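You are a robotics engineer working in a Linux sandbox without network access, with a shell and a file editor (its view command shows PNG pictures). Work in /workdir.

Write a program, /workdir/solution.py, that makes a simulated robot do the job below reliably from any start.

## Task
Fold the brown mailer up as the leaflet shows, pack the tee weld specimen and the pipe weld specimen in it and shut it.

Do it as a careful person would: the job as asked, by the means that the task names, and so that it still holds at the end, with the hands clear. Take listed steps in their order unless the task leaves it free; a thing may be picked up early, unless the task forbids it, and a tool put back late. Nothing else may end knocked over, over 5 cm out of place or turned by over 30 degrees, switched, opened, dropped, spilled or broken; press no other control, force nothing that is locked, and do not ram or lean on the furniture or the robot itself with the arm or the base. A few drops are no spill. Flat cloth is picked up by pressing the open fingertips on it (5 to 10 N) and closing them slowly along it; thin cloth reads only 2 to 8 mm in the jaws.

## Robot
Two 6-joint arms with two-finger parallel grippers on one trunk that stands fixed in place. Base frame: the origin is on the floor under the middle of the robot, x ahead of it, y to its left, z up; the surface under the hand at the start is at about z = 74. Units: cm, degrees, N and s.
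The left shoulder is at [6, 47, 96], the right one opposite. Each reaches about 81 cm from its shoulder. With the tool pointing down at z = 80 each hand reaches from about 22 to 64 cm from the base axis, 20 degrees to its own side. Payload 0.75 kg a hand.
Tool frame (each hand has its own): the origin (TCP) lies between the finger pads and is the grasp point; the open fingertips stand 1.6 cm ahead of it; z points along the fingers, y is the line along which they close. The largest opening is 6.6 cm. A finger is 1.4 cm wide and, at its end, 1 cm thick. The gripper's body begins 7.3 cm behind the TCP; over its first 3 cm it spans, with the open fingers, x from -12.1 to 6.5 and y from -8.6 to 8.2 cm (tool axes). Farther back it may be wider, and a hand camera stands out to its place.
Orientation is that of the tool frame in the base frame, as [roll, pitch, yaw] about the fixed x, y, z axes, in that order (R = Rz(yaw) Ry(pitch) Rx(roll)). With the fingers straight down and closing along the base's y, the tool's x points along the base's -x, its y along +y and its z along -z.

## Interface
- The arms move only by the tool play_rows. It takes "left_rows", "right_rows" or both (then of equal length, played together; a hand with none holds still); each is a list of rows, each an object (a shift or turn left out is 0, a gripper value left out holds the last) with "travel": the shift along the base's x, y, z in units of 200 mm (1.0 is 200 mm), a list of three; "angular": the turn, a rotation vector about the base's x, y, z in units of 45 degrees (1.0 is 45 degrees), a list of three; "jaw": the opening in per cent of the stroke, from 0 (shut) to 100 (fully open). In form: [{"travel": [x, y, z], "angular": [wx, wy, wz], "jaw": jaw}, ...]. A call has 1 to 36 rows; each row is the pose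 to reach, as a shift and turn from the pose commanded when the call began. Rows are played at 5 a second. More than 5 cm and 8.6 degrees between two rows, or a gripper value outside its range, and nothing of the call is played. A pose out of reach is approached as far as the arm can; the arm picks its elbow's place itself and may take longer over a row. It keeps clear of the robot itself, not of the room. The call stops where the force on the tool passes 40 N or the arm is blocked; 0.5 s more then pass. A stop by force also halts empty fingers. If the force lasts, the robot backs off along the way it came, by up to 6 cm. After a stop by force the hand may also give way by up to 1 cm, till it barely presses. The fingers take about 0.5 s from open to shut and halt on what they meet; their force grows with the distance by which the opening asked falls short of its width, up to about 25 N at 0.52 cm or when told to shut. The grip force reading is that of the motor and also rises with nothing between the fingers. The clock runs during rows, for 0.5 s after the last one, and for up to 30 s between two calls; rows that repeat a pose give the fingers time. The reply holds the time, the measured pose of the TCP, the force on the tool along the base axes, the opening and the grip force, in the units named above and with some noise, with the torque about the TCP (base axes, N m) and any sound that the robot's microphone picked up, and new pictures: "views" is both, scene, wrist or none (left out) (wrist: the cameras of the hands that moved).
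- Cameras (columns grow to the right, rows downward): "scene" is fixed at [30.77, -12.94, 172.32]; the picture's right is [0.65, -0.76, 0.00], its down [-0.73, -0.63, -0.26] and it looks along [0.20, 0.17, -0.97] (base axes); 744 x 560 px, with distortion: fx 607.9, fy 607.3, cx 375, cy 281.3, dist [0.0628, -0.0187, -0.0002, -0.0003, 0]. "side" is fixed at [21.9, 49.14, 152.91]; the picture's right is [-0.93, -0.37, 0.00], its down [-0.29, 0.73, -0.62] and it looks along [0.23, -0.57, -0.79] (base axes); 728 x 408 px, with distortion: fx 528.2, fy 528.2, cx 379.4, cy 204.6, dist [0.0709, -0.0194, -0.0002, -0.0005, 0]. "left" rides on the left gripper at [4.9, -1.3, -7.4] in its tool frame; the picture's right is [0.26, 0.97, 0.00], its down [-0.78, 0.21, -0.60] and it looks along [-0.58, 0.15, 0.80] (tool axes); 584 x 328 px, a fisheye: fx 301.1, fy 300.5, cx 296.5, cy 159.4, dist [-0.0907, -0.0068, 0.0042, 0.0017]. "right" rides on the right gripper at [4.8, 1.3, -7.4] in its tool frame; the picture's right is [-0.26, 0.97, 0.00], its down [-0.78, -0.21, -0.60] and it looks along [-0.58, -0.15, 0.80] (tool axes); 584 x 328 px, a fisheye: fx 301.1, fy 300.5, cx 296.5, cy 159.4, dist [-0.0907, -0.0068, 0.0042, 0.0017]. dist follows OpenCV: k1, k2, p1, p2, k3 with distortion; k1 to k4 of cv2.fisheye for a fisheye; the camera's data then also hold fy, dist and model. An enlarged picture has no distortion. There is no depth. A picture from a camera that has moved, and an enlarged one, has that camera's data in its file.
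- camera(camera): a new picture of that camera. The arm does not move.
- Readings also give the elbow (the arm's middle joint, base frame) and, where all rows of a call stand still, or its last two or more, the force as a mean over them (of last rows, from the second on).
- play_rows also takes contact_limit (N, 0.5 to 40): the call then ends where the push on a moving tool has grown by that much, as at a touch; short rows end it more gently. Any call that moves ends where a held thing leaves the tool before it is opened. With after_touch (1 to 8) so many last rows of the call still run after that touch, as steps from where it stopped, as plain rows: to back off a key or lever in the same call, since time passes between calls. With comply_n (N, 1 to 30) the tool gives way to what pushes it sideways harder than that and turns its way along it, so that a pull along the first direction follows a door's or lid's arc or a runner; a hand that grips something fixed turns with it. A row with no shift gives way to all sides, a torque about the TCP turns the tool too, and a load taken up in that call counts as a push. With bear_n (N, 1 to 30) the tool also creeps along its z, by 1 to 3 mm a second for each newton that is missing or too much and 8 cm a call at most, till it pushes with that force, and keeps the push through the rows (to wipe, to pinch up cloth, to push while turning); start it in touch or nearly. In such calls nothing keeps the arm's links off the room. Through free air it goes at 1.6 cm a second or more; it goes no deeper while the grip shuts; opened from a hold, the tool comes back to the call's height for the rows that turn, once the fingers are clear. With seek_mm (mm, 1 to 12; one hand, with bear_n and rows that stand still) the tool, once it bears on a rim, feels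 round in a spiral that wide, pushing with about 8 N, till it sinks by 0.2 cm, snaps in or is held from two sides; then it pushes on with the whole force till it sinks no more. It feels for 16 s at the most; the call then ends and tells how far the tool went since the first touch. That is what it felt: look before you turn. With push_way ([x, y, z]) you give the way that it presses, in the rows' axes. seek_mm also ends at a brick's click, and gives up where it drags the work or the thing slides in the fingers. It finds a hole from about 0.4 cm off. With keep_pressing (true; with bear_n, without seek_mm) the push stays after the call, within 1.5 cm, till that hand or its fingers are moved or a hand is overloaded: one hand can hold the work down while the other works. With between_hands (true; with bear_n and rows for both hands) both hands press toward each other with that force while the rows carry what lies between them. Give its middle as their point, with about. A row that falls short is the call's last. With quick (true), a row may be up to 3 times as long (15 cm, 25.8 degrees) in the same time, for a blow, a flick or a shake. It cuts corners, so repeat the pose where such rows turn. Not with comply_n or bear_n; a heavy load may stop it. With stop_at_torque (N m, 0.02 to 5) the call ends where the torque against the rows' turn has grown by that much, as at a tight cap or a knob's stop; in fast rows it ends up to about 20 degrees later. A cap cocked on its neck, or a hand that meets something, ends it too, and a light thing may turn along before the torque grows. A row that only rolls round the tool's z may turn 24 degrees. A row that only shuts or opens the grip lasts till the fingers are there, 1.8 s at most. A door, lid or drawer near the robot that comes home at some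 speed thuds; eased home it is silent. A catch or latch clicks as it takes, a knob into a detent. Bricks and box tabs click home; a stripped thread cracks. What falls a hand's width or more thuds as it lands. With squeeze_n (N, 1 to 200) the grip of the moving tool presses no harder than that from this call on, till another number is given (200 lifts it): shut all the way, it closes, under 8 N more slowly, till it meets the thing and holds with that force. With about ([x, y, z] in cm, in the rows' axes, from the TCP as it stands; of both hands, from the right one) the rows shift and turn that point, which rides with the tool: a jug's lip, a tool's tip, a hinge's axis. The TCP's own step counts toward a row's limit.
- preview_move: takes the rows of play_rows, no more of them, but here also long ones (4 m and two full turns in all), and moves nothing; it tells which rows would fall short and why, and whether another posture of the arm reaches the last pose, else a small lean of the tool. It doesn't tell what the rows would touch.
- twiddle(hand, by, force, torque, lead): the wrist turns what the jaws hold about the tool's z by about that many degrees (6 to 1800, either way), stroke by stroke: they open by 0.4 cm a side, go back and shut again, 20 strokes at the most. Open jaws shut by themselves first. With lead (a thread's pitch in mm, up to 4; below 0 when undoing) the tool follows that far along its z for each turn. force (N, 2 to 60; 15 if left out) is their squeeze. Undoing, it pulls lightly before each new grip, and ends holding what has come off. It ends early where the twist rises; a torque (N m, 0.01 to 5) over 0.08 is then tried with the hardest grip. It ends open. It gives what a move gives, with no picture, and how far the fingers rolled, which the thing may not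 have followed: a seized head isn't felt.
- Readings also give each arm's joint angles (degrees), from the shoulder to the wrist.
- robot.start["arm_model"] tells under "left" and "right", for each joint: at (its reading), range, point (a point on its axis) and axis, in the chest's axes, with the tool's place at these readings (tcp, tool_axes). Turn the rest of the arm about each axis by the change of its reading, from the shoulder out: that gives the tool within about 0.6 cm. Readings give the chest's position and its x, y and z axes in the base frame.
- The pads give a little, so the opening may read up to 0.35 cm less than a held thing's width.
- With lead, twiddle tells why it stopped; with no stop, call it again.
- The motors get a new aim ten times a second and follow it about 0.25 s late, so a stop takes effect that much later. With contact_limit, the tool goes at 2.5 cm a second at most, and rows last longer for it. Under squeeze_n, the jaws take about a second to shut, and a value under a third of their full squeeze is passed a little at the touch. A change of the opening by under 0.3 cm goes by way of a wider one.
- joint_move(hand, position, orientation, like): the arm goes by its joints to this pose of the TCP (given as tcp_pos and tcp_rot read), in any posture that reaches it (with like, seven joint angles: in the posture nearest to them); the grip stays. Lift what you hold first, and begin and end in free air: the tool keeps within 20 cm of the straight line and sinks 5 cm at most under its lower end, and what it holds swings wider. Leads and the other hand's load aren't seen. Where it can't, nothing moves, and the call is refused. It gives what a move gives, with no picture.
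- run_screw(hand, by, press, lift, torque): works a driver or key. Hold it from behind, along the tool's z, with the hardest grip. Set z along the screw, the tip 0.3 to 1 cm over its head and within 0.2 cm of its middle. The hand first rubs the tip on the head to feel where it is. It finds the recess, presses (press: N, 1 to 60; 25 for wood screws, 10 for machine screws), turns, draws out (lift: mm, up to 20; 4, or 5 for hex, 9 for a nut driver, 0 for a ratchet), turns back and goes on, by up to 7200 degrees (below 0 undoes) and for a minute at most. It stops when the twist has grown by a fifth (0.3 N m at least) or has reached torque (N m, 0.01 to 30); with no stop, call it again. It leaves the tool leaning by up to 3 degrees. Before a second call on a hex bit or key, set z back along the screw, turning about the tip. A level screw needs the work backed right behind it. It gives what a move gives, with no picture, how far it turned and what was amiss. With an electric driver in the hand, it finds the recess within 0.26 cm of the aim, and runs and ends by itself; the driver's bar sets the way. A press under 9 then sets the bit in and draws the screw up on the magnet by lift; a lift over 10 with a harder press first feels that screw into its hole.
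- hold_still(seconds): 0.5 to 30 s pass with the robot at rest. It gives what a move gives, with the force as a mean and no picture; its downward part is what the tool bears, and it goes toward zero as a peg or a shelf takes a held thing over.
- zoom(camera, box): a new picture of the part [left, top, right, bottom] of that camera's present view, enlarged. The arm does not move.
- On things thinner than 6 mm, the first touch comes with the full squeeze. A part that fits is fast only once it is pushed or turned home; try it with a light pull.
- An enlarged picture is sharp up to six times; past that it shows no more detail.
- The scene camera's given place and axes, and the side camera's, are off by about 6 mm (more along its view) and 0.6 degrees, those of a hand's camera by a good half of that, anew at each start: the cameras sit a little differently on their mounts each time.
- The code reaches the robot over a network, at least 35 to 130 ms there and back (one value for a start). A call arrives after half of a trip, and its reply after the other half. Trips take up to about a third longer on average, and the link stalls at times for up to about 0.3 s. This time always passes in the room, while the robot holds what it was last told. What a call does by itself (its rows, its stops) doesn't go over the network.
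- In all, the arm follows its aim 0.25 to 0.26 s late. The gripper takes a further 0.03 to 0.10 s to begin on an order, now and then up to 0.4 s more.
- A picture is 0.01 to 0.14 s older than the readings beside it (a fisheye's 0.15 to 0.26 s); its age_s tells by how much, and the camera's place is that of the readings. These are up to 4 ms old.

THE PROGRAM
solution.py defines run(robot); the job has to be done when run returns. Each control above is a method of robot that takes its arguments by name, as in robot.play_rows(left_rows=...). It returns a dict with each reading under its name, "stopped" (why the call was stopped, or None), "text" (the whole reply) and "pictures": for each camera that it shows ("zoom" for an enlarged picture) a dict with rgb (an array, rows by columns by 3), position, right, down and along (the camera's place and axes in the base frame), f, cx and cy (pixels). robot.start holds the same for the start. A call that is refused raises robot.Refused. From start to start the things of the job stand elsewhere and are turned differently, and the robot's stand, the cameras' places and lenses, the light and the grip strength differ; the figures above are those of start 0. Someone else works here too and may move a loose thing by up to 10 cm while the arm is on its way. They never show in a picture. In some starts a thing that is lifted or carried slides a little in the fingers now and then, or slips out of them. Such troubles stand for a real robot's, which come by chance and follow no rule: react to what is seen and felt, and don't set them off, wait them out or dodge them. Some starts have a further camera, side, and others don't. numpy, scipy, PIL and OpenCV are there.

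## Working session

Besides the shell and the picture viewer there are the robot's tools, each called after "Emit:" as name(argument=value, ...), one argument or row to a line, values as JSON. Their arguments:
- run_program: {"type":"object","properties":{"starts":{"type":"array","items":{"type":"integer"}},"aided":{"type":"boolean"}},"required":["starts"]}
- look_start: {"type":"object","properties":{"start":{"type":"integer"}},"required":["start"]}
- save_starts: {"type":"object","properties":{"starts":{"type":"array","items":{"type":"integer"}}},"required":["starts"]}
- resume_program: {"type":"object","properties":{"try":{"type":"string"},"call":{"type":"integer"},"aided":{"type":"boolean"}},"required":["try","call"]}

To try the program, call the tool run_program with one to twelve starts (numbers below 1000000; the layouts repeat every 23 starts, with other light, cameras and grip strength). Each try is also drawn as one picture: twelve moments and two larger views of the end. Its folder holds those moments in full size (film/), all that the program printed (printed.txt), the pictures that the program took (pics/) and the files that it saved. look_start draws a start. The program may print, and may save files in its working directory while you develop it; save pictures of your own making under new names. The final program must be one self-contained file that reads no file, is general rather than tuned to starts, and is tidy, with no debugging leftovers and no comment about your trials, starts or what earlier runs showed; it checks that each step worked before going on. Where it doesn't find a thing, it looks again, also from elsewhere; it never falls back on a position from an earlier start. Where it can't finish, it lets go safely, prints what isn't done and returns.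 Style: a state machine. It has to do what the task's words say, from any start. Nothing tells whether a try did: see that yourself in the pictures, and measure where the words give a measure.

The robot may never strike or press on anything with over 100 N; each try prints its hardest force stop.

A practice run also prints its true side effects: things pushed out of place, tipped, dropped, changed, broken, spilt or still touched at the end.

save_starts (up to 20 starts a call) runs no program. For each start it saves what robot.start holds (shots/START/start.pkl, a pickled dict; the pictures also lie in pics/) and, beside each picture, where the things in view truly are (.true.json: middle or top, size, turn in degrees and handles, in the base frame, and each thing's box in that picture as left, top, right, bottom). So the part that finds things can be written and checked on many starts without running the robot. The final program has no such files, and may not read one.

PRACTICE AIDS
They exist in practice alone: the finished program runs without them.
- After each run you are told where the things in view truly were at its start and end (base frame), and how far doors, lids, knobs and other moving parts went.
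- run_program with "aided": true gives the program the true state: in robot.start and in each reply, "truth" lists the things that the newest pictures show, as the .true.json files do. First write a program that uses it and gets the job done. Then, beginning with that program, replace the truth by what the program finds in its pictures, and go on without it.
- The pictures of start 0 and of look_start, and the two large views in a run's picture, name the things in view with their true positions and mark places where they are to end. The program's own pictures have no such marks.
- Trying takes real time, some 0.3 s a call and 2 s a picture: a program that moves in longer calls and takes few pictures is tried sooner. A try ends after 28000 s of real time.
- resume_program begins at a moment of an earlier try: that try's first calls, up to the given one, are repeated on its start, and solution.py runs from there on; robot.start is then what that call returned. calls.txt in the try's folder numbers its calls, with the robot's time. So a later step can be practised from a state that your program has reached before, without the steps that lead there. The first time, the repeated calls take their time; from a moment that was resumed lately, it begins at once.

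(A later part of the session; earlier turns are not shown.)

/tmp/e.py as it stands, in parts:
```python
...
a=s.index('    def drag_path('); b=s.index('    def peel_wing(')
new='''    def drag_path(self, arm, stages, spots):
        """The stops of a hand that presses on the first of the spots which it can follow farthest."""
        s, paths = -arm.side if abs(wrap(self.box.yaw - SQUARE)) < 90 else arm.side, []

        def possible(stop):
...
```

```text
truly, at the start (base frame, cm): brown mailer middle [29.4, -0.1, 74.1], turned -125.0 degrees; tee weld specimen middle [32.2, -30.2, 74.8], turned 70.0 degrees; brown mailer inside top [29.7, -0.4, 74.3], turned -125.0 degrees; pipe weld specimen middle [53.8, 36.4, 74.8], turned -165.0 degrees; brown mailer left inner wall middle [40.1, 15.3, 74.1], turned to -0.0 degrees (shut 90.0, open 0.0); brown mailer left wall top middle [38.3, 12.7, 74.1], turned to -0.0 degrees (shut 90.0, open 0.0); brown mailer left outer wall middle [36.4, 10.0, 74.1], turned to -0.0 degrees (shut 90.0, open 0.0); brown mailer left front ear middle [29.3, 13.6, 74.1], turned to -0.0 degrees (shut 90.0, open 0.0); brown mailer left back ear middle [42.3, 4.6, 74.1], turned to 0.0 degrees (shut 90.0, open 0.0); brown mailer front wall middle [22.7, 4.5, 74.1], turned to 0.0 degrees (shut 90.0, open 0.0); brown mailer left lid wing middle [48.5, -0.8, 74.1], turned to 0.0 degrees (shut 90.0, open 0.0); brown mailer right back ear middle [29.5, -13.9, 74.1], turned to 0.0 degrees (shut 90.0, open 0.0); brown mailer right outer wall middle [22.3, -10.2, 74.1], turned to -0.0 degrees (shut 90.0, open 0.0); brown mailer right wall top middle [20.5, -12.9, 74.1], turned to -0.0 degrees (shut 90.0, open 0.0); brown mailer back wall middle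 [36.0, -4.8, 74.1], turned to -0.0 degrees (shut 90.0, open 0.0); brown mailer right inner wall middle [18.6, -15.5, 74.1], turned to -0.0 degrees (shut 90.0, open 0.0)
truly, at the end (base frame, cm): brown mailer middle [36.8, -0.1, 74.1], turned -90.0 degrees; tee weld specimen middle [36.0, -3.6, 75.1], turned -90.0 degrees; brown mailer inside top [37.2, -0.1, 74.3], turned -90.0 degrees; pipe weld specimen middle [36.3, 3.4, 75.1], turned 164.0 degrees; brown mailer left wall top middle [36.7, 8.9, 80.1], turned to 82.6 degrees (shut 90.0, open 0.0); brown mailer right wall top middle [36.8, -9.1, 80.1], turned to 82.8 degrees (shut 90.0, open 0.0); brown mailer left front ear middle [33.8, 8.9, 77.0], turned to 89.4 degrees (shut 90.0, open 0.0); brown mailer left outer wall middle [36.7, 9.2, 77.1], turned to 89.6 degrees (shut 90.0, open 0.0); brown mailer left inner wall middle [36.7, 8.5, 77.3], turned to 96.6 degrees (shut 90.0, open 0.0); brown mailer left lid wing middle [36.9, 8.0, 77.7], turned to 93.0 degrees (shut 90.0, open 0.0); brown mailer right outer wall middle [36.9, -9.5, 77.1], turned to 89.6 degrees (shut 90.0, open 0.0); brown mailer left back ear middle [39.6, 8.9, 76.9], turned to 89.5 degrees (shut 90.0, open 0.0); brown mailer right lid wing middle [37.0, -8.3, 77.7], turned to 89.0 degrees (shut 90.0, open 0.0); brown mailer right inner wall middle [36.8, -8.7, 77.3], turned to 96.5 degrees (shut 90.0, open 0.0); brown mailer right back ear middle [39.7, -9.1, 76.9], turned to 89.5 degrees (shut 90.0, open 0.0); brown mailer lid middle [36.8, -0.1, 79.8], turned to 91.7 degrees (shut 90.0, open 0.0)
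truly, parts that move: brown mailer left inner wall turns from 90 (shut) to 0 (open) degrees: -0 at the start, -0 to 102.7 on the way, 96.6 at the end; brown mailer left wall top turns from 90 (shut) to 0 (open) degrees: -0 at the start, -0.7 to 96.3 on the way, 82.6 at the end; brown mailer left outer wall turns from 90 (shut) to 0 (open) degrees: -0 at the start, -0.1 to 90.4 on the way, 89.6 at the end; brown mailer left front ear turns from 90 (shut) to 0 (open) degrees: -0 at the start, -46.4 to 147.4 on the way, 89.4 at the end; brown mailer left back ear turns from 90 (shut) to 0 (open) degrees: 0 at the start, -19.1 to 147.4 on the way, 89.5 at the end; brown mailer front wall turns from 90 (shut) to 0 (open) degrees: 0 at the start, 0 to 153 on the way, 89.2 at the end; brown mailer left lid wing turns from 90 (shut) to 0 (open) degrees: 0 at the start, 0 to 157.7 on the way, 93 at the end; brown mailer right back ear turns from 90 (shut) to 0 (open) degrees: 0 at the start, -19.1 to 146 on the way, 89.5 at the end

start 1028: the program ran to its end; ended at 1074 s after 493 calls; force stops 0; side effects: none; picture: runs/090_start1028/film.png
truly, at the start (base frame, cm): brown mailer middle [31.3, 6.4, 74.1], turned -100.0 degrees; tee weld specimen middle [47.8, -19.8, 74.8], turned 165.0 degrees; brown mailer inside top [31.7, 6.4, 74.3], turned -100.0 degrees; pipe weld specimen middle [54.7, 38.2, 74.8], turned 22.0 degrees; brown mailer left inner wall middle [34.6, 24.9, 74.1], turned to -0.0 degrees (shut 90.0, open 0.0); brown mailer left wall top middle [34.0, 21.8, 74.1], turned to -0.0 degrees (shut 90.0, open 0.0); brown mailer left back ear middle [41.1, 16.1, 74.1], turned to 0.0 degrees (shut 90.0, open 0.0); brown mailer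 right outer wall middle [29.1, -5.7, 74.1], turned to -0.0 degrees (shut 90.0, open 0.0); brown mailer right wall top middle [28.5, -8.9, 74.1], turned to -0.0 degrees (shut 90.0, open 0.0); brown mailer left outer wall middle [33.4, 18.5, 74.1], turned to -0.0 degrees (shut 90.0, open 0.0); brown mailer left lid wing middle [48.9, 13.8, 74.1], turned to 0.0 degrees (shut 90.0, open 0.0); brown mailer right front ear middle [21.5, -3.2, 74.1], turned to -0.0 degrees (shut 90.0, open 0.0); brown mailer right inner wall middle [28.0, -12.1, 74.1], turned to -0.0 degrees (shut 90.0, open 0.0); brown mailer right back ear middle [37.1, -6.0, 74.1], turned to 0.0 degrees (shut 90.0, open 0.0); brown mailer front wall middle [23.3, 7.8, 74.1], turned to 0.0 degrees (shut 90.0, open 0.0); brown mailer back wall middle [39.3, 5.0, 74.1], turned to -0.0 degrees (shut 90.0, open 0.0)
truly, at the end (base frame, cm): brown mailer middle [37.5, -0.4, 74.1], turned -89.0 degrees; tee weld specimen middle [37.4, -3.8, 75.1], turned 90.0 degrees; brown mailer inside top [37.9, -0.4, 74.3], turned -89.0 degrees; pipe weld specimen middle [36.2, 2.9, 75.1], turned -7.0 degrees; brown mailer left wall top middle [37.4, 8.7, 80.1], turned to 83.1 degrees (shut 90.0, open 0.0); brown mailer right wall top middle [37.6, -9.4, 80.1], turned to 82.3 degrees (shut 90.0, open 0.0); brown mailer left front ear middle [34.5, 8.6, 77.0], turned to 89.4 degrees (shut 90.0, open 0.0); brown mailer left outer wall middle [37.4, 9.0, 77.1], turned to 89.6 degrees (shut 90.0, open 0.0); brown mailer left lid wing middle [37.5, 7.9, 77.7], turned to 89.8 degrees (shut 90.0, open 0.0); brown mailer left inner wall middle [37.4, 8.3, 77.3], turned to 96.2 degrees (shut 90.0, open 0.0); brown mailer right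 front ear middle [34.7, -9.4, 77.0], turned to 89.4 degrees (shut 90.0, open 0.0); brown mailer right outer wall middle [37.6, -9.7, 77.1], turned to 89.6 degrees (shut 90.0, open 0.0); brown mailer left back ear middle [40.3, 8.7, 76.9], turned to 89.5 degrees (shut 90.0, open 0.0); brown mailer right lid wing middle [37.7, -8.6, 77.7], turned to 89.1 degrees (shut 90.0, open 0.0); brown mailer right inner wall middle [37.6, -9.0, 77.3], turned to 97.0 degrees (shut 90.0, open 0.0); brown mailer right back ear middle [40.5, -9.3, 76.9], turned to 89.5 degrees (shut 90.0, open 0.0)
truly, parts that move: brown mailer left inner wall turns from 90 (shut) to 0 (open) degrees: -0 at the start, -0 to 110.2 on the way, 96.2 at the end; brown mailer left wall top turns from 90 (shut) to 0 (open) degrees: -0 at the start, -0.9 to 99.3 on the way, 83.1 at the end; brown mailer left back ear turns from 90 (shut) to 0 (open) degrees: 0 at the start, -36.1 to 143.5 on the way, 89.5 at the end; brown mailer right outer wall turns from 90 (shut) to 0 (open) degrees: -0 at the start, -0.1 to 90.3 on the way, 89.6 at the end; brown mailer right wall top turns from 90 (shut) to 0 (open) degrees: -0 at the start, -0 to 98.9 on the way, 82.3 at the end; brown mailer left outer wall turns from 90 (shut) to 0 (open) degrees: -0 at the start, -0.1 to 90.3 on the way, 89.6 at the end; brown mailer left lid wing turns from 90 (shut) to 0 (open) degrees: 0 at the start, 0 to 152.7 on the way, 89.8 at the end; brown mailer right front ear turns from 90 (shut) to 0 (open) degrees: -0 at the start, -36.3 to 151.4 on the way, 89.4 at the end

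start 1029: the program ran to its end; ended at 1015 s after 473 calls; force stops 0; side effects: none; picture: runs/090_start1029/film.png
truly, at the start (base frame, cm): brown mailer middle [32.0, 1.5, 74.1], turned -92.0 degrees; tee weld specimen middle [46.1, -19.8, 74.8], turned 7.0 degrees; brown mailer inside top [32.4, 1.4, 74.3], turned -92.0 degrees; pipe weld specimen middle [53.6, 18.7, 74.8], turned -102.0 degrees; brown mailer right inner wall middle [31.3, -17.3, 74.1], turned to -0.0 degrees (shut 90.0, open 0.0); brown mailer right wall top middle [31.5, -14.1, 74.1], turned to -0.0 degrees (shut 90.0, open 0.0); brown mailer right back ear middle [39.6, -10.1, 74.1], turned to 0.0 degrees (shut 90.0, open 0.0); brown mailer right outer wall middle [31.6, -10.8, 74.1], turned to -0.0 degrees (shut 90.0, open 0.0); brown mailer right lid wing middle [47.7, -9.4, 74.1], turned to 0.0 degrees (shut 90.0, open 0.0); brown mailer left inner wall middle [32.7, 20.2, 74.1], turned to -0.0 degrees (shut 90.0, open 0.0); brown mailer left wall top middle [32.5, 17.0, 74.1], turned to -0.0 degrees (shut 90.0, open 0.0); brown mailer left outer wall middle [32.4, 13.8, 74.1], turned to -0.0 degrees (shut 90.0, open 0.0); brown mailer left back ear middle [40.3, 12.4, 74.1], turned to 0.0 degrees (shut 90.0, open 0.0); brown mailer right front ear middle [23.7, -9.5, 74.1], turned to -0.0 degrees (shut 90.0, open 0.0); brown mailer left lid wing middle [48.4, 11.2, 74.1], turned to 0.0 degrees (shut 90.0, open 0.0); brown mailer left front ear middle [24.4, 13.0, 74.1], turned to -0.0 degrees (shut 90.0, open 0.0)
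truly, at the end (base frame, cm): brown mailer middle [36.6, 0.6, 74.1], turned -89.0 degrees; tee weld specimen middle [35.7, -2.9, 75.1], turned -91.0 degrees; brown mailer inside top [37.0, 0.7, 74.3], turned -89.0 degrees; pipe weld specimen middle [35.6, 3.6, 75.1], turned -119.0 degrees; brown mailer left wall top middle [36.5, 9.7, 80.1], turned to 82.6 degrees (shut 90.0, open 0.0); brown mailer right wall top middle [36.8, -8.4, 80.1], turned to 83.4 degrees (shut 90.0, open 0.0); brown mailer left front ear middle [33.5, 9.6, 77.0], turned to 89.4 degrees (shut 90.0, open 0.0); brown mailer left outer wall middle [36.5, 10.0, 77.1], turned to 89.6 degrees (shut 90.0, open 0.0); brown mailer left lid wing middle [36.6, 8.9, 77.7], turned to 89.1 degrees (shut 90.0, open 0.0); brown mailer left inner wall middle [36.5, 9.3, 77.3], turned to 96.7 degrees (shut 90.0, open 0.0); brown mailer right front ear middle [33.8, -8.4, 77.0], turned to 89.4 degrees (shut 90.0, open 0.0); brown mailer right outer wall middle [36.8, -8.7, 77.1], turned to 89.6 degrees (shut 90.0, open 0.0); brown mailer right inner wall middle [36.8, -8.0, 77.3], turned to 95.9 degrees (shut 90.0, open 0.0); brown mailer right lid wing middle [36.9, -7.3, 77.7], turned to 95.9 degrees (shut 90.0, open 0.0); brown mailer left back ear middle [39.3, 9.7, 76.9], turned to 89.5 degrees (shut 90.0, open 0.0); brown mailer right back ear middle [39.6, -8.3, 76.9], turned to 89.5 degrees (shut 90.0, open 0.0)
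truly, parts that move: brown mailer right inner wall turns from 90 (shut) to 0 (open) degrees: -0 at the start, -0 to 110.2 on the way, 95.9 at the end; brown mailer right wall top turns from 90 (shut) to 0 (open) degrees: -0 at the start, -0 to 98.4 on the way, 83.4 at the end; brown mailer right back ear turns from 90 (shut) to 0 (open) degrees: 0 at the start, -27.8 to 147.5 on the way, 89.5 at the end; brown mailer right outer wall turns from 90 (shut) to 0 (open) degrees: -0 at the start, -0 to 90.1 on the way, 89.6 at the end; brown mailer right lid wing turns from 90 (shut) to 0 (open) degrees: 0 at the start, -14.7 to 164.7 on the way, 95.9 at the end; brown mailer left inner wall turns from 90 (shut) to 0 (open) degrees: -0 at the start, -0 to 110.3 on the way, 96.7 at the end; brown mailer left wall top turns from 90 (shut) to 0 (open) degrees: -0 at the start, -0.9 to 99.1 on the way, 82.6 at the end; brown mailer left outer wall turns from 90 (shut) to 0 (open) degrees: -0 at the start, -0.1 to 90.5 on the way, 89.6 at the end

start 1030: the program ran to its end; ended at 1136 s after 558 calls; force stops 0; side effects: none; picture: runs/090_start1030/film.png
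truly, at the start (base frame, cm): brown mailer middle [37.6, -4.7, 74.1], turned -118.0 degrees; tee weld specimen middle [63.3, -26.2, 74.8], turned -124.0 degrees; brown mailer inside top [38.0, -4.9, 74.3], turned -118.0 degrees; pipe weld specimen middle [61.0, 14.7, 74.8], turned -105.0 degrees; brown mailer right lid wing middle [47.1, -21.3, 74.1], turned to 0.0 degrees (shut 90.0, open 0.0); brown mailer right back ear middle [39.5, -18.4, 74.1], turned to 0.0 degrees (shut 90.0, open 0.0); brown mailer tuck flap middle [58.6, -15.7, 74.1], turned to -0.0 degrees (shut 90.0, open 0.0); brown mailer lid middle [51.8, -12.2, 74.1], turned to -0.0 degrees (shut 90.0, open 0.0); brown mailer right inner wall middle [28.9, -21.4, 74.1], turned to -0.0 degrees (shut 90.0, open 0.0); brown mailer right wall top middle [30.4, -18.5, 74.1], turned to -0.0 degrees (shut 90.0, open 0.0); brown mailer right outer wall middle [31.9, -15.6, 74.1], turned to -0.0 degrees (shut 90.0, open 0.0); brown mailer back wall middle [44.8, -8.5, 74.1], turned to -0.0 degrees (shut 90.0, open 0.0); brown mailer right front ear middle [25.4, -11.0, 74.1], turned to -0.0 degrees (shut 90.0, open 0.0); brown mailer left lid wing middle [56.6, -3.0, 74.1], turned to 0.0 degrees (shut 90.0, open 0.0); brown mailer left back ear middle [49.9, 1.6, 74.1], turned to 0.0 degrees (shut 90.0, open 0.0); brown mailer front wall middle [30.5, -1.0, 74.1], turned to 0.0 degrees (shut 90.0, open 0.0)
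truly, at the end (base frame, cm): brown mailer middle [36.6, 0.2, 74.1], turned -91.0 degrees; tee weld specimen middle [36.0, -3.1, 75.1], turned 179.0 degrees; brown mailer inside top [37.0, 0.2, 74.3], turned -91.0 degrees; pipe weld specimen middle [35.8, 3.5, 75.1], turned -121.0 degrees; brown mailer left wall top middle [36.7, 9.2, 80.1], turned to 82.3 degrees (shut 90.0, open 0.0); brown mailer right wall top middle [36.5, -8.9, 80.1], turned to 82.0 degrees (shut 90.0, open 0.0); brown mailer left front ear middle [33.8, 9.2, 77.0], turned to 89.4 degrees (shut 90.0, open 0.0); brown mailer right front ear middle [33.6, -8.8, 77.0], turned to 89.4 degrees (shut 90.0, open 0.0); brown mailer left outer wall middle [36.7, 9.5, 77.1], turned to 89.6 degrees (shut 90.0, open 0.0); brown mailer right outer wall middle [36.5, -9.2, 77.1], turned to 89.6 degrees (shut 90.0, open 0.0); brown mailer left lid wing middle [36.8, 8.4, 77.7], turned to 89.0 degrees (shut 90.0, open 0.0); brown mailer left inner wall middle [36.7, 8.8, 77.3], turned to 96.9 degrees (shut 90.0, open 0.0); brown mailer right inner wall middle [36.5, -8.5, 77.3], turned to 97.2 degrees (shut 90.0, open 0.0); brown mailer right lid wing middle [36.7, -8.0, 77.7], turned to 89.8 degrees (shut 90.0, open 0.0); brown mailer left back ear middle [39.6, 9.1, 76.9], turned to 89.5 degrees (shut 90.0, open 0.0); brown mailer right back ear middle [39.4, -8.9, 76.9], turned to 89.5 degrees (shut 90.0, open 0.0)
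truly, parts that move: brown mailer right lid wing turns from 90 (shut) to 0 (open) degrees: 0 at the start, -16.4 to 152.7 on the way, 89.8 at the end; brown mailer right back ear turns from 90 (shut) to 0 (open) degrees: 0 at the start, -20.9 to 145.4 on the way, 89.5 at the end; brown mailer tuck flap turns from 90 (shut) to 0 (open) degrees: -0 at the start, -1.5 to 116.7 on the way, 88 at the end; brown mailer lid turns from 90 (shut) to 0 (open) degrees: -0 at the start, -0 to 91.5 on the way, 91.5 at the end; brown mailer right inner wall turns from 90 (shut) to 0 (open) degrees: -0 at the start, -0 to 111 on the way, 97.2 at the end; brown mailer right wall top turns from 90 (shut) to 0 (open) degrees: -0 at the start, -0 to 96.8 on the way, 82 at the end; brown mailer right outer wall turns from 90 (shut) to 0 (open) degrees: -0 at the start, -0.1 to 90.4 on the way, 89.6 at the end; brown mailer back wall turns from 90 (shut) to 0 (open) degrees: -0 at the start, -0 to 145.4 on the way, 91.1 at the end

start 1031: the program ran to its end; ended at 1054 s after 486 calls; force stops 0; side effects: none; picture: runs/090_start1031/film.png
truly, at the start (base frame, cm): brown mailer middle [30.4, -4.3, 74.1], turned -79.0 degrees; tee weld specimen middle [57.7, -27.1, 74.8], turned 175.0 degrees; brown mailer inside top [30.8, -4.3, 74.3], turned -79.0 degrees; pipe weld specimen middle [58.2, 26.0, 74.8], turned 164.0 degrees; brown mailer left back ear middle [36.1, 8.2, 74.1], turned to 0.0 degrees (shut 90.0, open 0.0); brown mailer left lid wing middle [44.2, 8.9, 74.1], turned to 0.0 degrees (shut 90.0, open 0.0); brown mailer left inner wall middle [26.8, 14.1, 74.1], turned to -0.0 degrees (shut 90.0, open 0.0); brown mailer left wall top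 middle [27.5, 11.0, 74.1], turned to -0.0 degrees (shut 90.0, open 0.0); brown mailer left outer wall middle [28.1, 7.7, 74.1], turned to -0.0 degrees (shut 90.0, open 0.0); brown mailer right outer wall middle [32.8, -16.4, 74.1], turned to -0.0 degrees (shut 90.0, open 0.0); brown mailer right wall top middle [33.4, -19.6, 74.1], turned to -0.0 degrees (shut 90.0, open 0.0); brown mailer back wall middle [38.4, -2.8, 74.1], turned to -0.0 degrees (shut 90.0, open 0.0); brown mailer lid middle [46.2, -1.3, 74.1], turned to -0.0 degrees (shut 90.0, open 0.0); brown mailer right inner wall middle [34.0, -22.8, 74.1], turned to -0.0 degrees (shut 90.0, open 0.0); brown mailer right front ear middle [24.8, -16.9, 74.1], turned to -0.0 degrees (shut 90.0, open 0.0); brown mailer right back ear middle [40.4, -13.9, 74.1], turned to 0.0 degrees (shut 90.0, open 0.0)
truly, at the end (base frame, cm): brown mailer middle [38.4, 0.4, 74.1], turned -89.0 degrees; tee weld specimen middle [38.7, -2.8, 75.1], turned 91.0 degrees; brown mailer inside top [38.8, 0.4, 74.3], turned -89.0 degrees; pipe weld specimen middle [37.4, 3.7, 75.1], turned 126.0 degrees; brown mailer left wall top middle [38.2, 9.5, 80.1], turned to 83.0 degrees (shut 90.0, open 0.0); brown mailer right wall top middle [38.5, -8.6, 80.1], turned to 82.3 degrees (shut 90.0, open 0.0); brown mailer left front ear middle [35.3, 9.4, 77.0], turned to 89.4 degrees (shut 90.0, open 0.0); brown mailer left outer wall middle [38.2, 9.8, 77.1], turned to 89.6 degrees (shut 90.0, open 0.0); brown mailer left inner wall middle [38.2, 9.1, 77.3], turned to 96.3 degrees (shut 90.0, open 0.0); brown mailer left lid wing middle [38.4, 8.4, 77.7], turned to 96.5 degrees (shut 90.0, open 0.0); brown mailer right front ear middle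 [35.5, -8.6, 77.0], turned to 89.4 degrees (shut 90.0, open 0.0); brown mailer right outer wall middle [38.5, -8.9, 77.1], turned to 89.6 degrees (shut 90.0, open 0.0); brown mailer right lid wing middle [38.6, -7.8, 77.7], turned to 89.0 degrees (shut 90.0, open 0.0); brown mailer right inner wall middle [38.5, -8.2, 77.3], turned to 96.9 degrees (shut 90.0, open 0.0); brown mailer left back ear middle [41.1, 9.5, 76.9], turned to 89.5 degrees (shut 90.0, open 0.0); brown mailer right back ear middle [41.3, -8.5, 76.9], turned to 89.5 degrees (shut 90.0, open 0.0)
truly, parts that move: brown mailer left back ear turns from 90 (shut) to 0 (open) degrees: 0 at the start, -28.1 to 150.1 on the way, 89.5 at the end; brown mailer left lid wing turns from 90 (shut) to 0 (open) degrees: 0 at the start, 0 to 163.2 on the way, 96.5 at the end; brown mailer left inner wall turns from 90 (shut) to 0 (open) degrees: -0 at the start, -0 to 110.7 on the way, 96.3 at the end; brown mailer left wall top turns from 90 (shut) to 0 (open) degrees: -0 at the start, -0.8 to 99.3 on the way, 83 at the end; brown mailer left outer wall turns from 90 (shut) to 0 (open) degrees: -0 at the start, -0.1 to 90.4 on the way, 89.6 at the end; brown mailer right outer wall turns from 90 (shut) to 0 (open) degrees: -0 at the start, -0.1 to 90.4 on the way, 89.6 at the end; brown mailer right wall top turns from 90 (shut) to 0 (open) degrees: -0 at the start, -0 to 99.1 on the way, 82.3 at the end; brown mailer back wall turns from 90 (shut) to 0 (open) degrees: -0 at the start, -0 to 148.3 on the way, 91.1 at the end

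start 1032: the program ran to its end; ended at 1070 s after 502 calls; force stops 0; side effects: none; picture: runs/090_start1032/film.png
truly, at the start (base frame, cm): brown mailer middle [33.4, -0.6, 74.1], turned -79.0 degrees; tee weld specimen middle [50.9, -30.0, 74.8], turned -18.0 degrees; brown mailer inside top [33.8, -0.5, 74.3], turned -79.0 degrees; pipe weld specimen middle [54.5, 23.5, 74.8], turned 116.0 degrees; brown mailer left outer wall middle [30.9, 11.5, 74.1], turned to -0.0 degrees (shut 90.0, open 0.0); brown mailer left wall top middle [30.3, 14.7, 74.1], turned to -0.0 degrees (shut 90.0, open 0.0); brown mailer left inner wall middle [29.6, 17.8, 74.1], turned to -0.0 degrees (shut 90.0, open 0.0); brown mailer left back ear middle [38.9, 12.0, 74.1], turned to 0.0 degrees (shut 90.0, open 0.0); brown mailer left front ear middle [23.3, 8.9, 74.1], turned to -0.0 degrees (shut 90.0, open 0.0); brown mailer left lid wing middle [47.1, 12.7, 74.1], turned to 0.0 degrees (shut 90.0, open 0.0); brown mailer back wall middle [41.3, 1.0, 74.1], turned to -0.0 degrees (shut 90.0, open 0.0); brown mailer front wall middle [25.5, -2.2, 74.1], turned to 0.0 degrees (shut 90.0, open 0.0); brown mailer right outer wall middle [35.8, -12.6, 74.1], turned to -0.0 degrees (shut 90.0, open 0.0); brown mailer right front ear middle [27.8, -13.2, 74.1], turned to -0.0 degrees (shut 90.0, open 0.0); brown mailer right wall top middle [36.5, -15.9, 74.1], turned to -0.0 degrees (shut 90.0, open 0.0); brown mailer right inner wall middle [37.1, -19.0, 74.1], turned to -0.0 degrees (shut 90.0, open 0.0)
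truly, at the end (base frame, cm): brown mailer middle [36.3, 0.2, 74.1], turned -88.0 degrees; tee weld specimen middle [35.6, -3.1, 75.1], turned -88.0 degrees; brown mailer inside top [36.7, 0.3, 74.3], turned -88.0 degrees; pipe weld specimen middle [35.4, 3.5, 75.1], turned 104.0 degrees; brown mailer left wall top middle [36.0, 9.3, 80.1], turned to 83.2 degrees (shut 90.0, open 0.0); brown mailer right wall top middle [36.7, -8.8, 80.1], turned to 83.5 degrees (shut 90.0, open 0.0); brown mailer left front ear middle [33.1, 9.1, 77.0], turned to 89.4 degrees (shut 90.0, open 0.0); brown mailer left outer wall middle [36.0, 9.6, 77.1], turned to 89.6 degrees (shut 90.0, open 0.0); brown mailer left lid wing middle [36.2, 8.5, 77.7], turned to 89.0 degrees (shut 90.0, open 0.0); brown mailer left inner wall middle [36.0, 8.9, 77.3], turned to 96.1 degrees (shut 90.0, open 0.0); brown mailer right front ear middle [33.8, -8.9, 77.0], turned to 89.4 degrees (shut 90.0, open 0.0); brown mailer right outer wall middle [36.7, -9.1, 77.1], turned to 89.6 degrees (shut 90.0, open 0.0); brown mailer left back ear middle [38.9, 9.4, 76.9], turned to 89.5 degrees (shut 90.0, open 0.0); brown mailer right lid wing middle [36.8, -8.0, 77.7], turned to 89.0 degrees (shut 90.0, open 0.0); brown mailer right inner wall middle [36.7, -8.4, 77.3], turned to 95.8 degrees (shut 90.0, open 0.0); brown mailer right back ear middle [39.5, -8.7, 76.9], turned to 89.5 degrees (shut 90.0, open 0.0)
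truly, parts that move: brown mailer left outer wall turns from 90 (shut) to 0 (open) degrees: -0 at the start, -0.1 to 90.4 on the way, 89.6 at the end; brown mailer left wall top turns from 90 (shut) to 0 (open) degrees: -0 at the start, -1 to 99.2 on the way, 83.2 at the end; brown mailer left inner wall turns from 90 (shut) to 0 (open) degrees: -0 at the start, -0 to 110.1 on the way, 96.1 at the end; brown mailer left back ear turns from 90 (shut) to 0 (open) degrees: 0 at the start, -32 to 147.1 on the way, 89.5 at the end; brown mailer left front ear turns from 90 (shut) to 0 (open) degrees: -0 at the start, -53.7 to 149.2 on the way, 89.4 at the end; brown mailer left lid wing turns from 90 (shut) to 0 (open) degrees: 0 at the start, 0 to 161.1 on the way, 89 at the end; brown mailer back wall turns from 90 (shut) to 0 (open) degrees: -0 at the start, -0 to 149.2 on the way, 91.1 at the end; brown mailer front wall turns from 90 (shut) to 0 (open) degrees: 0 at the start, 0 to 155.1 on the way, 89.3 at the end

start 1033: the program ran to its end; ended at 1085 s after 527 calls; force stops 0; side effects: none; picture: runs/090_start1033/film.png
truly, at the start (base frame, cm): brown mailer middle [35.1, -12.9, 74.1], turned -73.0 degrees; tee weld specimen middle [52.8, -26.3, 74.8], turned -75.0 degrees; brown mailer inside top [35.5, -12.8, 74.3], turned -73.0 degrees; pipe weld specimen middle [49.8, 17.4, 74.8], turned 11.0 degrees; brown mailer left wall top middle [30.6, 2.0, 74.1], turned to -0.0 degrees (shut 90.0, open 0.0); brown mailer left inner wall middle [29.7, 5.0, 74.1], turned to -0.0 degrees (shut 90.0, open 0.0); brown mailer left outer wall middle [31.5, -1.2, 74.1], turned to -0.0 degrees (shut 90.0, open 0.0); brown mailer left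 back ear middle [39.5, 0.1, 74.1], turned to 0.0 degrees (shut 90.0, open 0.0); brown mailer left lid wing middle [47.5, 1.6, 74.1], turned to 0.0 degrees (shut 90.0, open 0.0); brown mailer left front ear middle [24.2, -4.5, 74.1], turned to -0.0 degrees (shut 90.0, open 0.0); brown mailer back wall middle [42.9, -10.6, 74.1], turned to -0.0 degrees (shut 90.0, open 0.0); brown mailer lid middle [50.5, -8.3, 74.1], turned to -0.0 degrees (shut 90.0, open 0.0); brown mailer front wall middle [27.4, -15.3, 74.1], turned to 0.0 degrees (shut 90.0, open 0.0); brown mailer right front ear middle [30.8, -26.0, 74.1], turned to -0.0 degrees (shut 90.0, open 0.0); brown mailer right outer wall middle [38.7, -24.7, 74.1], turned to -0.0 degrees (shut 90.0, open 0.0); brown mailer right wall top middle [39.7, -27.8, 74.1], turned to -0.0 degrees (shut 90.0, open 0.0)
truly, at the end (base frame, cm): brown mailer middle [37.2, 0.9, 74.1], turned -89.0 degrees; tee weld specimen middle [36.1, -2.4, 75.1], turned -89.0 degrees; brown mailer inside top [37.6, 1.0, 74.3], turned -89.0 degrees; pipe weld specimen middle [36.1, 4.2, 75.1], turned -3.0 degrees; brown mailer left wall top middle [36.9, 10.0, 80.1], turned to 81.6 degrees (shut 90.0, open 0.0); brown mailer right wall top middle [37.4, -8.1, 80.1], turned to 82.0 degrees (shut 90.0, open 0.0); brown mailer left front ear middle [34.0, 9.9, 77.0], turned to 89.4 degrees (shut 90.0, open 0.0); brown mailer left outer wall middle [36.9, 10.3, 77.1], turned to 89.6 degrees (shut 90.0, open 0.0); brown mailer left inner wall middle [36.9, 9.6, 77.3], turned to 97.6 degrees (shut 90.0, open 0.0); brown mailer left lid wing middle [37.1, 9.0, 77.7], turned to 94.8 degrees (shut 90.0, open 0.0); brown mailer right front ear middle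 [34.4, -8.1, 77.0], turned to 89.4 degrees (shut 90.0, open 0.0); brown mailer left back ear middle [39.8, 10.0, 76.9], turned to 89.5 degrees (shut 90.0, open 0.0); brown mailer right outer wall middle [37.4, -8.4, 77.1], turned to 89.6 degrees (shut 90.0, open 0.0); brown mailer right inner wall middle [37.4, -7.7, 77.3], turned to 97.2 degrees (shut 90.0, open 0.0); brown mailer right lid wing middle [37.5, -7.2, 77.7], turned to 90.2 degrees (shut 90.0, open 0.0); brown mailer right back ear middle [40.2, -8.0, 76.9], turned to 89.5 degrees (shut 90.0, open 0.0)
truly, parts that move: brown mailer left wall top turns from 90 (shut) to 0 (open) degrees: -0 at the start, -0.8 to 98.8 on the way, 81.6 at the end; brown mailer left inner wall turns from 90 (shut) to 0 (open) degrees: -0 at the start, -0 to 109.1 on the way, 97.6 at the end; brown mailer left outer wall turns from 90 (shut) to 0 (open) degrees: -0 at the start, -0.7 to 90.4 on the way, 89.6 at the end; brown mailer left back ear turns from 90 (shut) to 0 (open) degrees: 0 at the start, -29.5 to 144.4 on the way, 89.5 at the end; brown mailer left lid wing turns from 90 (shut) to 0 (open) degrees: 0 at the start, 0 to 161.4 on the way, 94.8 at the end; brown mailer left front ear turns from 90 (shut) to 0 (open) degrees: -0 at the start, -43.3 to 152.3 on the way, 89.4 at the end; brown mailer back wall turns from 90 (shut) to 0 (open) degrees: -0 at the start, -0 to 148.6 on the way, 91 at the end; brown mailer lid turns from 90 (shut) to 0 (open) degrees: -0 at the start, -2.2 to 91.6 on the way, 91.6 at the end

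start 1034: the program ran to its end; ended at 1193 s after 564 calls; force stops 0; side effects: none; picture: runs/090_start1034/film.png
truly, at the start (base frame, cm): brown mailer middle [33.3, 7.1, 74.1], turned -60.0 degrees; tee weld specimen middle [58.5, -15.6, 74.8], turned -97.0 degrees; brown mailer inside top [33.6, 7.3, 74.3], turned -60.0 degrees; pipe weld specimen middle [57.7, 33.9, 74.8], turned 127.0 degrees; monitor power key middle [49.3, -64.4, 102.2], slid to -0.0 (shut 0.0, open 0.2); teaching monitor middle [32.7, -91.5, 121.9], turned to 0.0 degrees (shut -8.0, open 3.0); screen lift column middle [41.4, -94.7, 93.3], slid to -0.0 (shut -5.0, open 15.0)
truly, at the end (base frame, cm): brown mailer middle [36.2, 0.0, 74.1], turned -89.0 degrees; tee weld specimen middle [36.3, -3.4, 75.1], turned -180.0 degrees; brown mailer inside top [36.6, 0.0, 74.3], turned -89.0 degrees; pipe weld specimen middle [35.8, 3.4, 75.1], turned 99.0 degrees; brown mailer left wall top middle [36.1, 9.0, 80.1], turned to 80.7 degrees (shut 90.0, open 0.0); brown mailer right wall top middle [36.3, -9.0, 80.1], turned to 84.1 degrees (shut 90.0, open 0.0); brown mailer left front ear middle [33.2, 9.0, 77.0], turned to 89.4 degrees (shut 90.0, open 0.0); brown mailer left outer wall middle [36.1, 9.3, 77.1], turned to 89.6 degrees (shut 90.0, open 0.0); brown mailer left inner wall middle [36.1, 8.6, 77.3], turned to 98.5 degrees (shut 90.0, open 0.0); brown mailer left lid wing middle [36.3, 8.2, 77.7], turned to 89.1 degrees (shut 90.0, open 0.0); brown mailer right front ear middle [33.4, -9.1, 77.0], turned to 89.4 degrees (shut 90.0, open 0.0); brown mailer left back ear middle [39.0, 9.0, 76.9], turned to 89.5 degrees (shut 90.0, open 0.0); brown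 mailer right outer wall middle [36.3, -9.4, 77.1], turned to 89.5 degrees (shut 90.0, open 0.0); brown mailer right lid wing middle [36.5, -8.2, 77.7], turned to 89.0 degrees (shut 90.0, open 0.0); brown mailer right inner wall middle [36.3, -8.7, 77.3], turned to 95.2 degrees (shut 90.0, open 0.0); brown mailer right back ear middle [39.2, -9.0, 76.9], turned to 89.4 degrees (shut 90.0, open 0.0)
truly, parts that move: monitor power key slides from 0 (shut) to 2 (open) mm: -0 at the start, -0 to -0 on the way, -0 at the end; teaching monitor turns from -8 (shut) to 3 (open) degrees: 0 at the start, 0 to 0 on the way, 0 at the end; screen lift column slides from -50 (shut) to 150 (open) mm: -0 at the start, -0 to -0 on the way, -0 at the end; brown mailer left inner wall turns from 90 (shut) to 0 (open) degrees: -0 at the start, -0 to 110.5 on the way, 98.5 at the end; brown mailer left back ear turns from 90 (shut) to 0 (open) degrees: 0 at the start, -28.7 to 145.7 on the way, 89.5 at the end; brown mailer left wall top turns from 90 (shut) to 0 (open) degrees: -0 at the start, -0.8 to 98.8 on the way, 80.7 at the end; brown mailer left lid wing turns from 90 (shut) to 0 (open) degrees: 0 at the start, 0 to 153.2 on the way, 89.1 at the end; brown mailer left outer wall turns from 90 (shut) to 0 (open) degrees: -0 at the start, -0.6 to 90.3 on the way, 89.6 at the end

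start 1035: the program ran to its end; ended at 1060 s after 503 calls; force stops 0; side effects: none; picture: runs/090_start1035/film.png
truly, at the start (base frame, cm): brown mailer middle [35.8, 0.3, 74.1], turned -89.0 degrees; tee weld specimen middle [47.6, -25.2, 74.8], turned -33.0 degrees; brown mailer inside top [36.2, 0.3, 74.3], turned -89.0 degrees; pipe weld specimen middle [61.1, 22.3, 74.8], turned 99.0 degrees; brown mailer left wall top middle [35.5, 15.9, 74.1], turned to -0.0 degrees (shut 90.0, open 0.0); brown mailer left inner wall middle [35.5, 19.1, 74.1], turned to -0.0 degrees (shut 90.0, open 0.0); brown mailer left outer wall middle [35.6, 12.6, 74.1], turned to -0.0 degrees (shut 90.0, open 0.0); brown mailer left back ear middle [43.6, 11.7, 74.1], turned to 0.0 degrees (shut 90.0, open 0.0); brown mailer left front ear middle [27.7, 11.4, 74.1], turned to -0.0 degrees (shut 90.0, open 0.0); brown mailer left lid wing middle [51.7, 10.9, 74.1], turned to 0.0 degrees (shut 90.0, open 0.0); brown mailer back wall middle [44.0, 0.4, 74.1], turned to -0.0 degrees (shut 90.0, open 0.0); brown mailer front wall middle [27.8, 0.1, 74.1], turned to -0.0 degrees (shut 90.0, open 0.0); brown mailer right front ear middle [28.1, -11.1, 74.1], turned to -0.0 degrees (shut 90.0, open 0.0); brown mailer lid middle [51.9, 0.6, 74.1], turned to -0.0 degrees (shut 90.0, open 0.0); brown mailer right outer wall middle [36.1, -12.0, 74.1], turned to -0.0 degrees (shut 90.0, open 0.0); brown mailer right wall top middle [36.1, -15.3, 74.1], turned to -0.0 degrees (shut 90.0, open 0.0)
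truly, at the end (base frame, cm): brown mailer middle [36.8, 0.4, 74.1], turned -88.0 degrees; tee weld specimen middle [35.8, -3.0, 75.1], turned -88.0 degrees; brown mailer inside top [37.2, 0.4, 74.3], turned -88.0 degrees; pipe weld specimen middle [35.7, 3.6, 75.1], turned 88.0 degrees; brown mailer left wall top middle [36.4, 9.4, 80.1], turned to 81.4 degrees (shut 90.0, open 0.0); brown mailer right wall top middle [37.2, -8.6, 80.1], turned to 83.5 degrees (shut 90.0, open 0.0); brown mailer left front ear middle [33.5, 9.3, 77.0], turned to 89.4 degrees (shut 90.0, open 0.0); brown mailer left outer wall middle [36.4, 9.7, 77.1], turned to 89.6 degrees (shut 90.0, open 0.0); brown mailer left inner wall middle [36.5, 9.0, 77.3], turned to 97.8 degrees (shut 90.0, open 0.0); brown mailer left lid wing middle [36.6, 8.4, 77.7], turned to 95.8 degrees (shut 90.0, open 0.0); brown mailer left back ear middle [39.3, 9.5, 76.9], turned to 89.5 degrees (shut 90.0, open 0.0); brown mailer right front ear middle [34.3, -8.7, 77.0], turned to 89.4 degrees (shut 90.0, open 0.0); brown mailer right outer wall middle [37.2, -8.9, 77.1], turned to 89.6 degrees (shut 90.0, open 0.0); brown mailer right inner wall middle [37.2, -8.2, 77.3], turned to 95.7 degrees (shut 90.0, open 0.0); brown mailer right lid wing middle [37.3, -7.5, 77.7], turned to 98.4 degrees (shut 90.0, open 0.0); brown mailer right back ear middle [40.1, -8.5, 76.9], turned to 89.5 degrees (shut 90.0, open 0.0)
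truly, parts that move: brown mailer left wall top turns from 90 (shut) to 0 (open) degrees: -0 at the start, -0.8 to 98.8 on the way, 81.4 at the end; brown mailer left inner wall turns from 90 (shut) to 0 (open) degrees: -0 at the start, -0 to 110.8 on the way, 97.8 at the end; brown mailer left outer wall turns from 90 (shut) to 0 (open) degrees: -0 at the start, -0.1 to 90.2 on the way, 89.6 at the end; brown mailer left back ear turns from 90 (shut) to 0 (open) degrees: 0 at the start, -28.9 to 147.6 on the way, 89.5 at the end; brown mailer left front ear turns from 90 (shut) to 0 (open) degrees: -0 at the start, -53.1 to 151.1 on the way, 89.4 at the end; brown mailer left lid wing turns from 90 (shut) to 0 (open) degrees: 0 at the start, 0 to 162.2 on the way, 95.8 at the end; brown mailer back wall turns from 90 (shut) to 0 (open) degrees: -0 at the start, -0 to 148.5 on the way, 90.9 at the end; brown mailer front wall turns from 90 (shut) to 0 (open) degrees: -0 at the start, -0 to 154.9 on the way, 89.1 at the end
```

```bash
cd /workdir; d=runs/090_start1025; ls $d; wc -l $d/calls.txt; sed -n '395,500p' $d/calls.txt | cut -c1-170; ls $d/pics | grep png | tail -60 | tr '\n' ' '
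```

```text
calls.txt
film
film.png
pics
printed.txt
solution.py
582 runs/090_start1025/calls.txt
395 824.1 s play_rows
396 824.2 s zoom
397 825.5 s zoom
398 826.7 s zoom
399 830.9 s play_rows
400 830.9 s zoom
401 832.2 s zoom
402 833.4 s zoom
403 839.0 s play_rows
404 840.2 s hold_still
405 840.3 s camera
406 844.0 s play_rows
407 844.9 s play_rows
408 846.1 s hold_still
409 846.2 s camera
410 849.8 s play_rows
411 850.8 s play_rows
412 852.0 s hold_still
413 852.1 s camera
414 855.7 s play_rows
415 858.1 s play_rows
416 860.4 s play_rows
417 863.6 s play_rows
418 864.9 s hold_still
419 865.0 s camera
420 865.0 s camera
421 865.1 s zoom
422 871.0 s play_rows
423 872.3 s hold_still
424 872.3 s camera
425 878.8 s play_rows
426 878.8 s zoom
427 879.5 s zoom
428 880.3 s zoom
429 883.2 s play_rows
430 883.3 s zoom
431 884.5 s zoom
432 885.7 s zoom
433 889.8 s play_rows
434 889.9 s zoom
435 891.1 s zoom
436 892.4 s zoom
437 898.1 s play_rows
438 899.1 s hold_still
439 900.3 s play_rows
440 901.5 s play_rows
441 902.6 s play_rows
442 905.6 s play_rows
443 907.2 s play_rows
444 909.0 s play_rows
445 912.0 s play_rows
446 917.3 s play_rows
447 918.6 s hold_still
448 918.7 s camera
449 918.7 s camera
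450 918.8 s zoom
451 923.0 s play_rows
452 924.3 s hold_still
453 924.4 s camera
454 928.2 s play_rows
455 929.5 s hold_still
456 929.5 s camera
457 933.0 s play_rows
458 934.0 s hold_still
459 935.2 s play_rows
460 936.6 s play_rows
461 938.8 s play_rows
462 941.4 s play_rows
463 943.8 s play_rows
464 946.2 s play_rows
465 947.4 s hold_still
466 947.5 s camera
467 947.6 s camera
468 947.6 s zoom
469 953.5 s play_rows
470 954.8 s hold_still
471 954.9 s camera
472 961.2 s play_rows
473 961.3 s zoom
474 962.0 s zoom
475 962.8 s zoom
476 965.7 s play_rows
477 965.7 s zoom
478 967.0 s zoom
479 968.2 s zoom
480 972.4 s play_rows
481 972.5 s zoom
482 973.8 s zoom
483 975.0 s zoom
484 980.4 s play_rows
485 981.6 s hold_still
486 981.7 s camera
487 985.6 s play_rows
488 986.9 s hold_still
489 986.9 s camera
490 990.6 s play_rows
491 991.6 s hold_still
492 993.0 s play_rows
493 995.2 s play_rows
494 997.8 s play_rows
495 1000.4 s play_rows
496 1005.6 s play_rows
497 1006.9 s hold_still
498 1006.9 s camera
499 1007.0 s camera
500 1007.1 s zoom
504_left.png 507_left.png 518_left.png 519_right.png 520_zoom.png 523_right.png 525_zoom.png 526_zoom.png 527_zoom.png 529_zoom.png 530_zoom.png 531_zoom.png 533_zoom.png 534_zoom.png 535_zoom.png 538_left.png 542_left.png 551_left.png 552_right.png 553_zoom.png 556_right.png 558_zoom.png 559_zoom.png 560_zoom.png 562_zoom.png 563_zoom.png 564_zoom.png 566_zoom.png 567_zoom.png 568_zoom.png 572_left.png 575_left.png 585_left.png 586_right.png 587_zoom.png 590_right.png 592_zoom.png 593_zoom.png 594_zoom.png 596_zoom.png 597_zoom.png 598_zoom.png 600_zoom.png 601_zoom.png 602_zoom.png 606_left.png 609_left.png 618_left.png 619_right.png 620_zoom.png 623_right.png 625_zoom.png 626_zoom.png 627_zoom.png 629_zoom.png 630_zoom.png 631_zoom.png 633_zoom.png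 634_zoom.png 636_zoom.png 
```

View /workdir/runs/090_start1025/film.png

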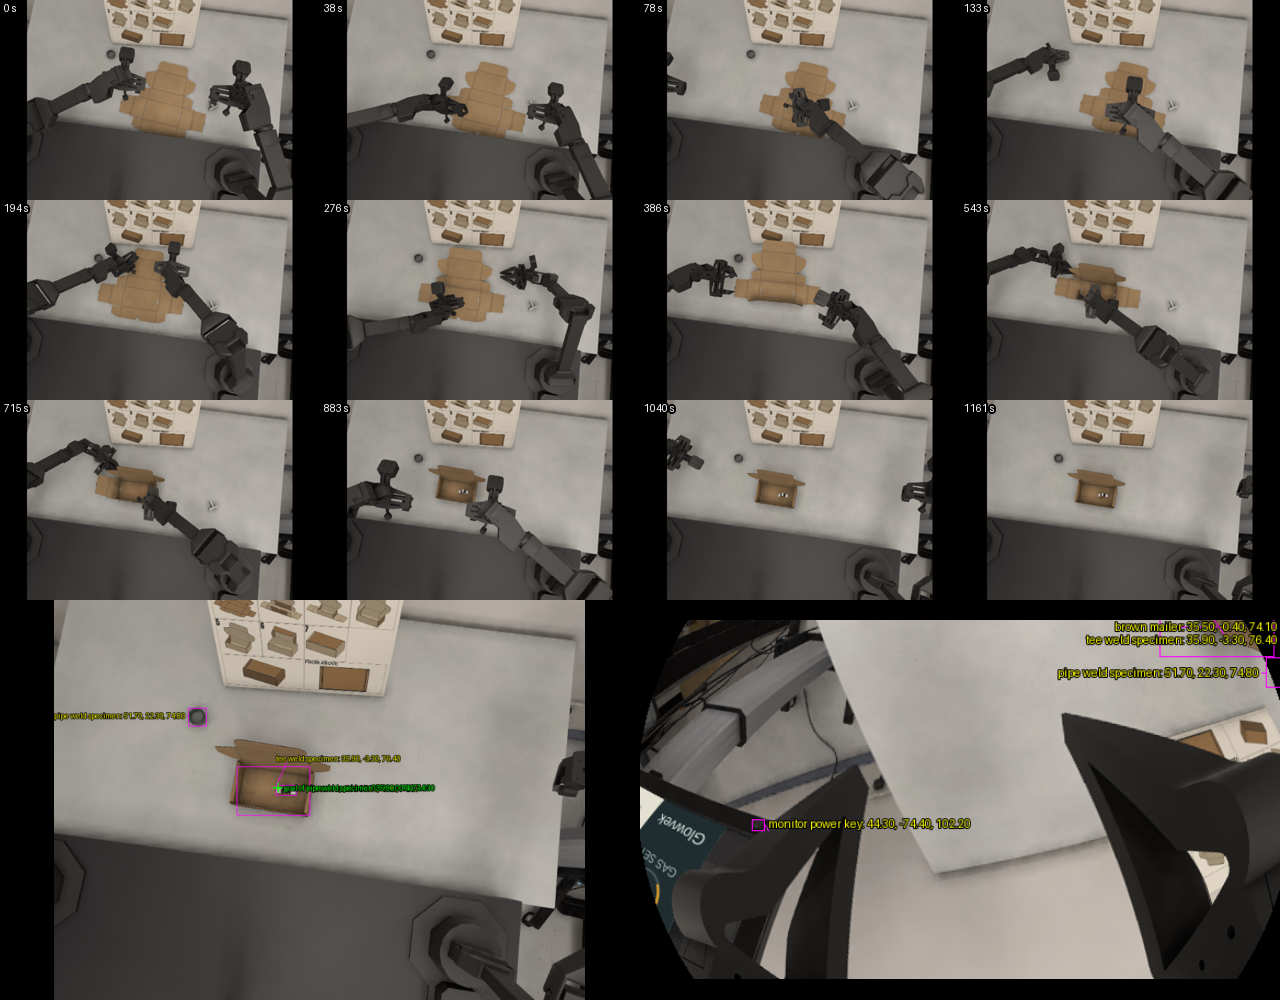

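```bash
cd /workdir; d=runs/090_start1025; sed -n '345,396p' $d/calls.txt | tr '\n' ';'; echo; ls $d/pics | grep png | awk -F_ '$1>360 && $1<525' | tr '\n' ' '; cat dev/mont.py
```

```text
345 742.0 s play_rows;346 742.7 s joint_move;347 743.5 s play_rows;348 744.6 s play_rows;349 746.2 s play_rows;350 747.8 s play_rows;351 750.0 s play_rows;352 753.9 s play_rows;353 756.7 s play_rows;354 761.6 s play_rows;355 762.8 s hold_still;356 762.9 s camera;357 763.0 s camera;358 763.0 s zoom;359 767.7 s play_rows;360 768.9 s hold_still;361 769.0 s camera;362 770.4 s play_rows;363 771.7 s hold_still;364 771.7 s camera;365 772.7 s play_rows;366 773.8 s hold_still;367 775.0 s play_rows;368 776.2 s play_rows;369 777.5 s play_rows;370 780.2 s play_rows;371 781.3 s play_rows;372 782.5 s play_rows;373 788.8 s play_rows;374 789.8 s hold_still;375 791.0 s play_rows;376 792.2 s play_rows;377 794.3 s play_rows;378 795.8 s play_rows;379 797.4 s play_rows;380 798.4 s play_rows;381 799.6 s hold_still;382 799.7 s camera;383 804.5 s play_rows;384 805.8 s hold_still;385 805.8 s camera;386 805.9 s camera;387 806.0 s zoom;388 811.9 s play_rows;389 813.2 s hold_still;390 813.2 s camera;391 819.6 s play_rows;392 819.7 s zoom;393 820.5 s zoom;394 821.2 s zoom;395 824.1 s play_rows;396 824.2 s zoom;
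371_left.png 372_right.png 373_zoom.png 404_left.png 405_right.png 406_zoom.png 409_right.png 412_right.png 431_right.png 434_left.png 435_right.png 436_zoom.png 439_right.png 441_zoom.png 442_zoom.png 443_zoom.png 445_zoom.png 446_zoom.png 447_zoom.png 449_zoom.png 450_zoom.png 451_zoom.png 455_left.png 459_left.png 463_left.png 469_left.png 470_right.png 471_zoom.png 474_right.png 476_zoom.png 477_zoom.png 478_zoom.png 481_zoom.png 482_zoom.png 483_zoom.png 485_zoom.png 486_zoom.png 487_zoom.png 499_left.png 500_right.png 501_zoom.png 504_left.png 507_left.png 518_left.png 519_right.png 520_zoom.png 523_right.png import sys,glob,cv2,numpy as np,os
# mont.py RUN cols width names...
def rd(run):
    ds=sorted(glob.glob('/workdir/runs/*'))
    return ds[int(run)] if run.startswith('-') else [d for d in ds if int(os.path.basename(d).split('_')[0])==int(run)][0]
d=rd(sys.argv[1]); cols=int(sys.argv[2]); W=int(sys.argv[3])
fs=[f for n in sys.argv[4:] for f in sorted(glob.glob(f'{d}/{n}.png')+glob.glob(f'{d}/{n}.jpg'))]
ims=[]
for f in fs:
    im=cv2.imread(f); im=cv2.resize(im,(W,int(im.shape[0]*W/im.shape[1])),interpolation=cv2.INTER_AREA)
    cv2.putText(im,os.path.basename(f)[:-4],(4,16),0,0.55,(0,0,255),2); ims.append(im)
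rows=[]
for i in range(0,len(ims),cols):
    r=ims[i:i+cols]; Hh=max(x.shape[0] for x in r)
    r=[np.pad(x,((0,Hh-x.shape[0]),(0,0),(0,0))) for x in r]
    r+= [np.zeros_like(r[0])]*(cols-len(r)); rows.append(np.hstack(r))
cv2.imwrite('/workdir/w/a.png',np.vstack(rows)); print(d,len(fs))
```

```bash
cd /workdir; python3 - <<'E'
import cv2,numpy as np
d='runs/090_start1025/pics/'
ims=[]
for n in '409_right 412_right 431_right 439_right 455_left 463_left 446_zoom 507_left'.split():
    im=cv2.imread(d+n+'.png'); im=cv2.resize(im,(700,393),interpolation=cv2.INTER_CUBIC); cv2.putText(im,n,(4,16),0,0.55,(0,0,255),2); ims.append(im)
cv2.imwrite('w/a.png',np.vstack([np.hstack(ims[i:i+2]) for i in range(0,8,2)]))
E
```

```text
(no output)
```

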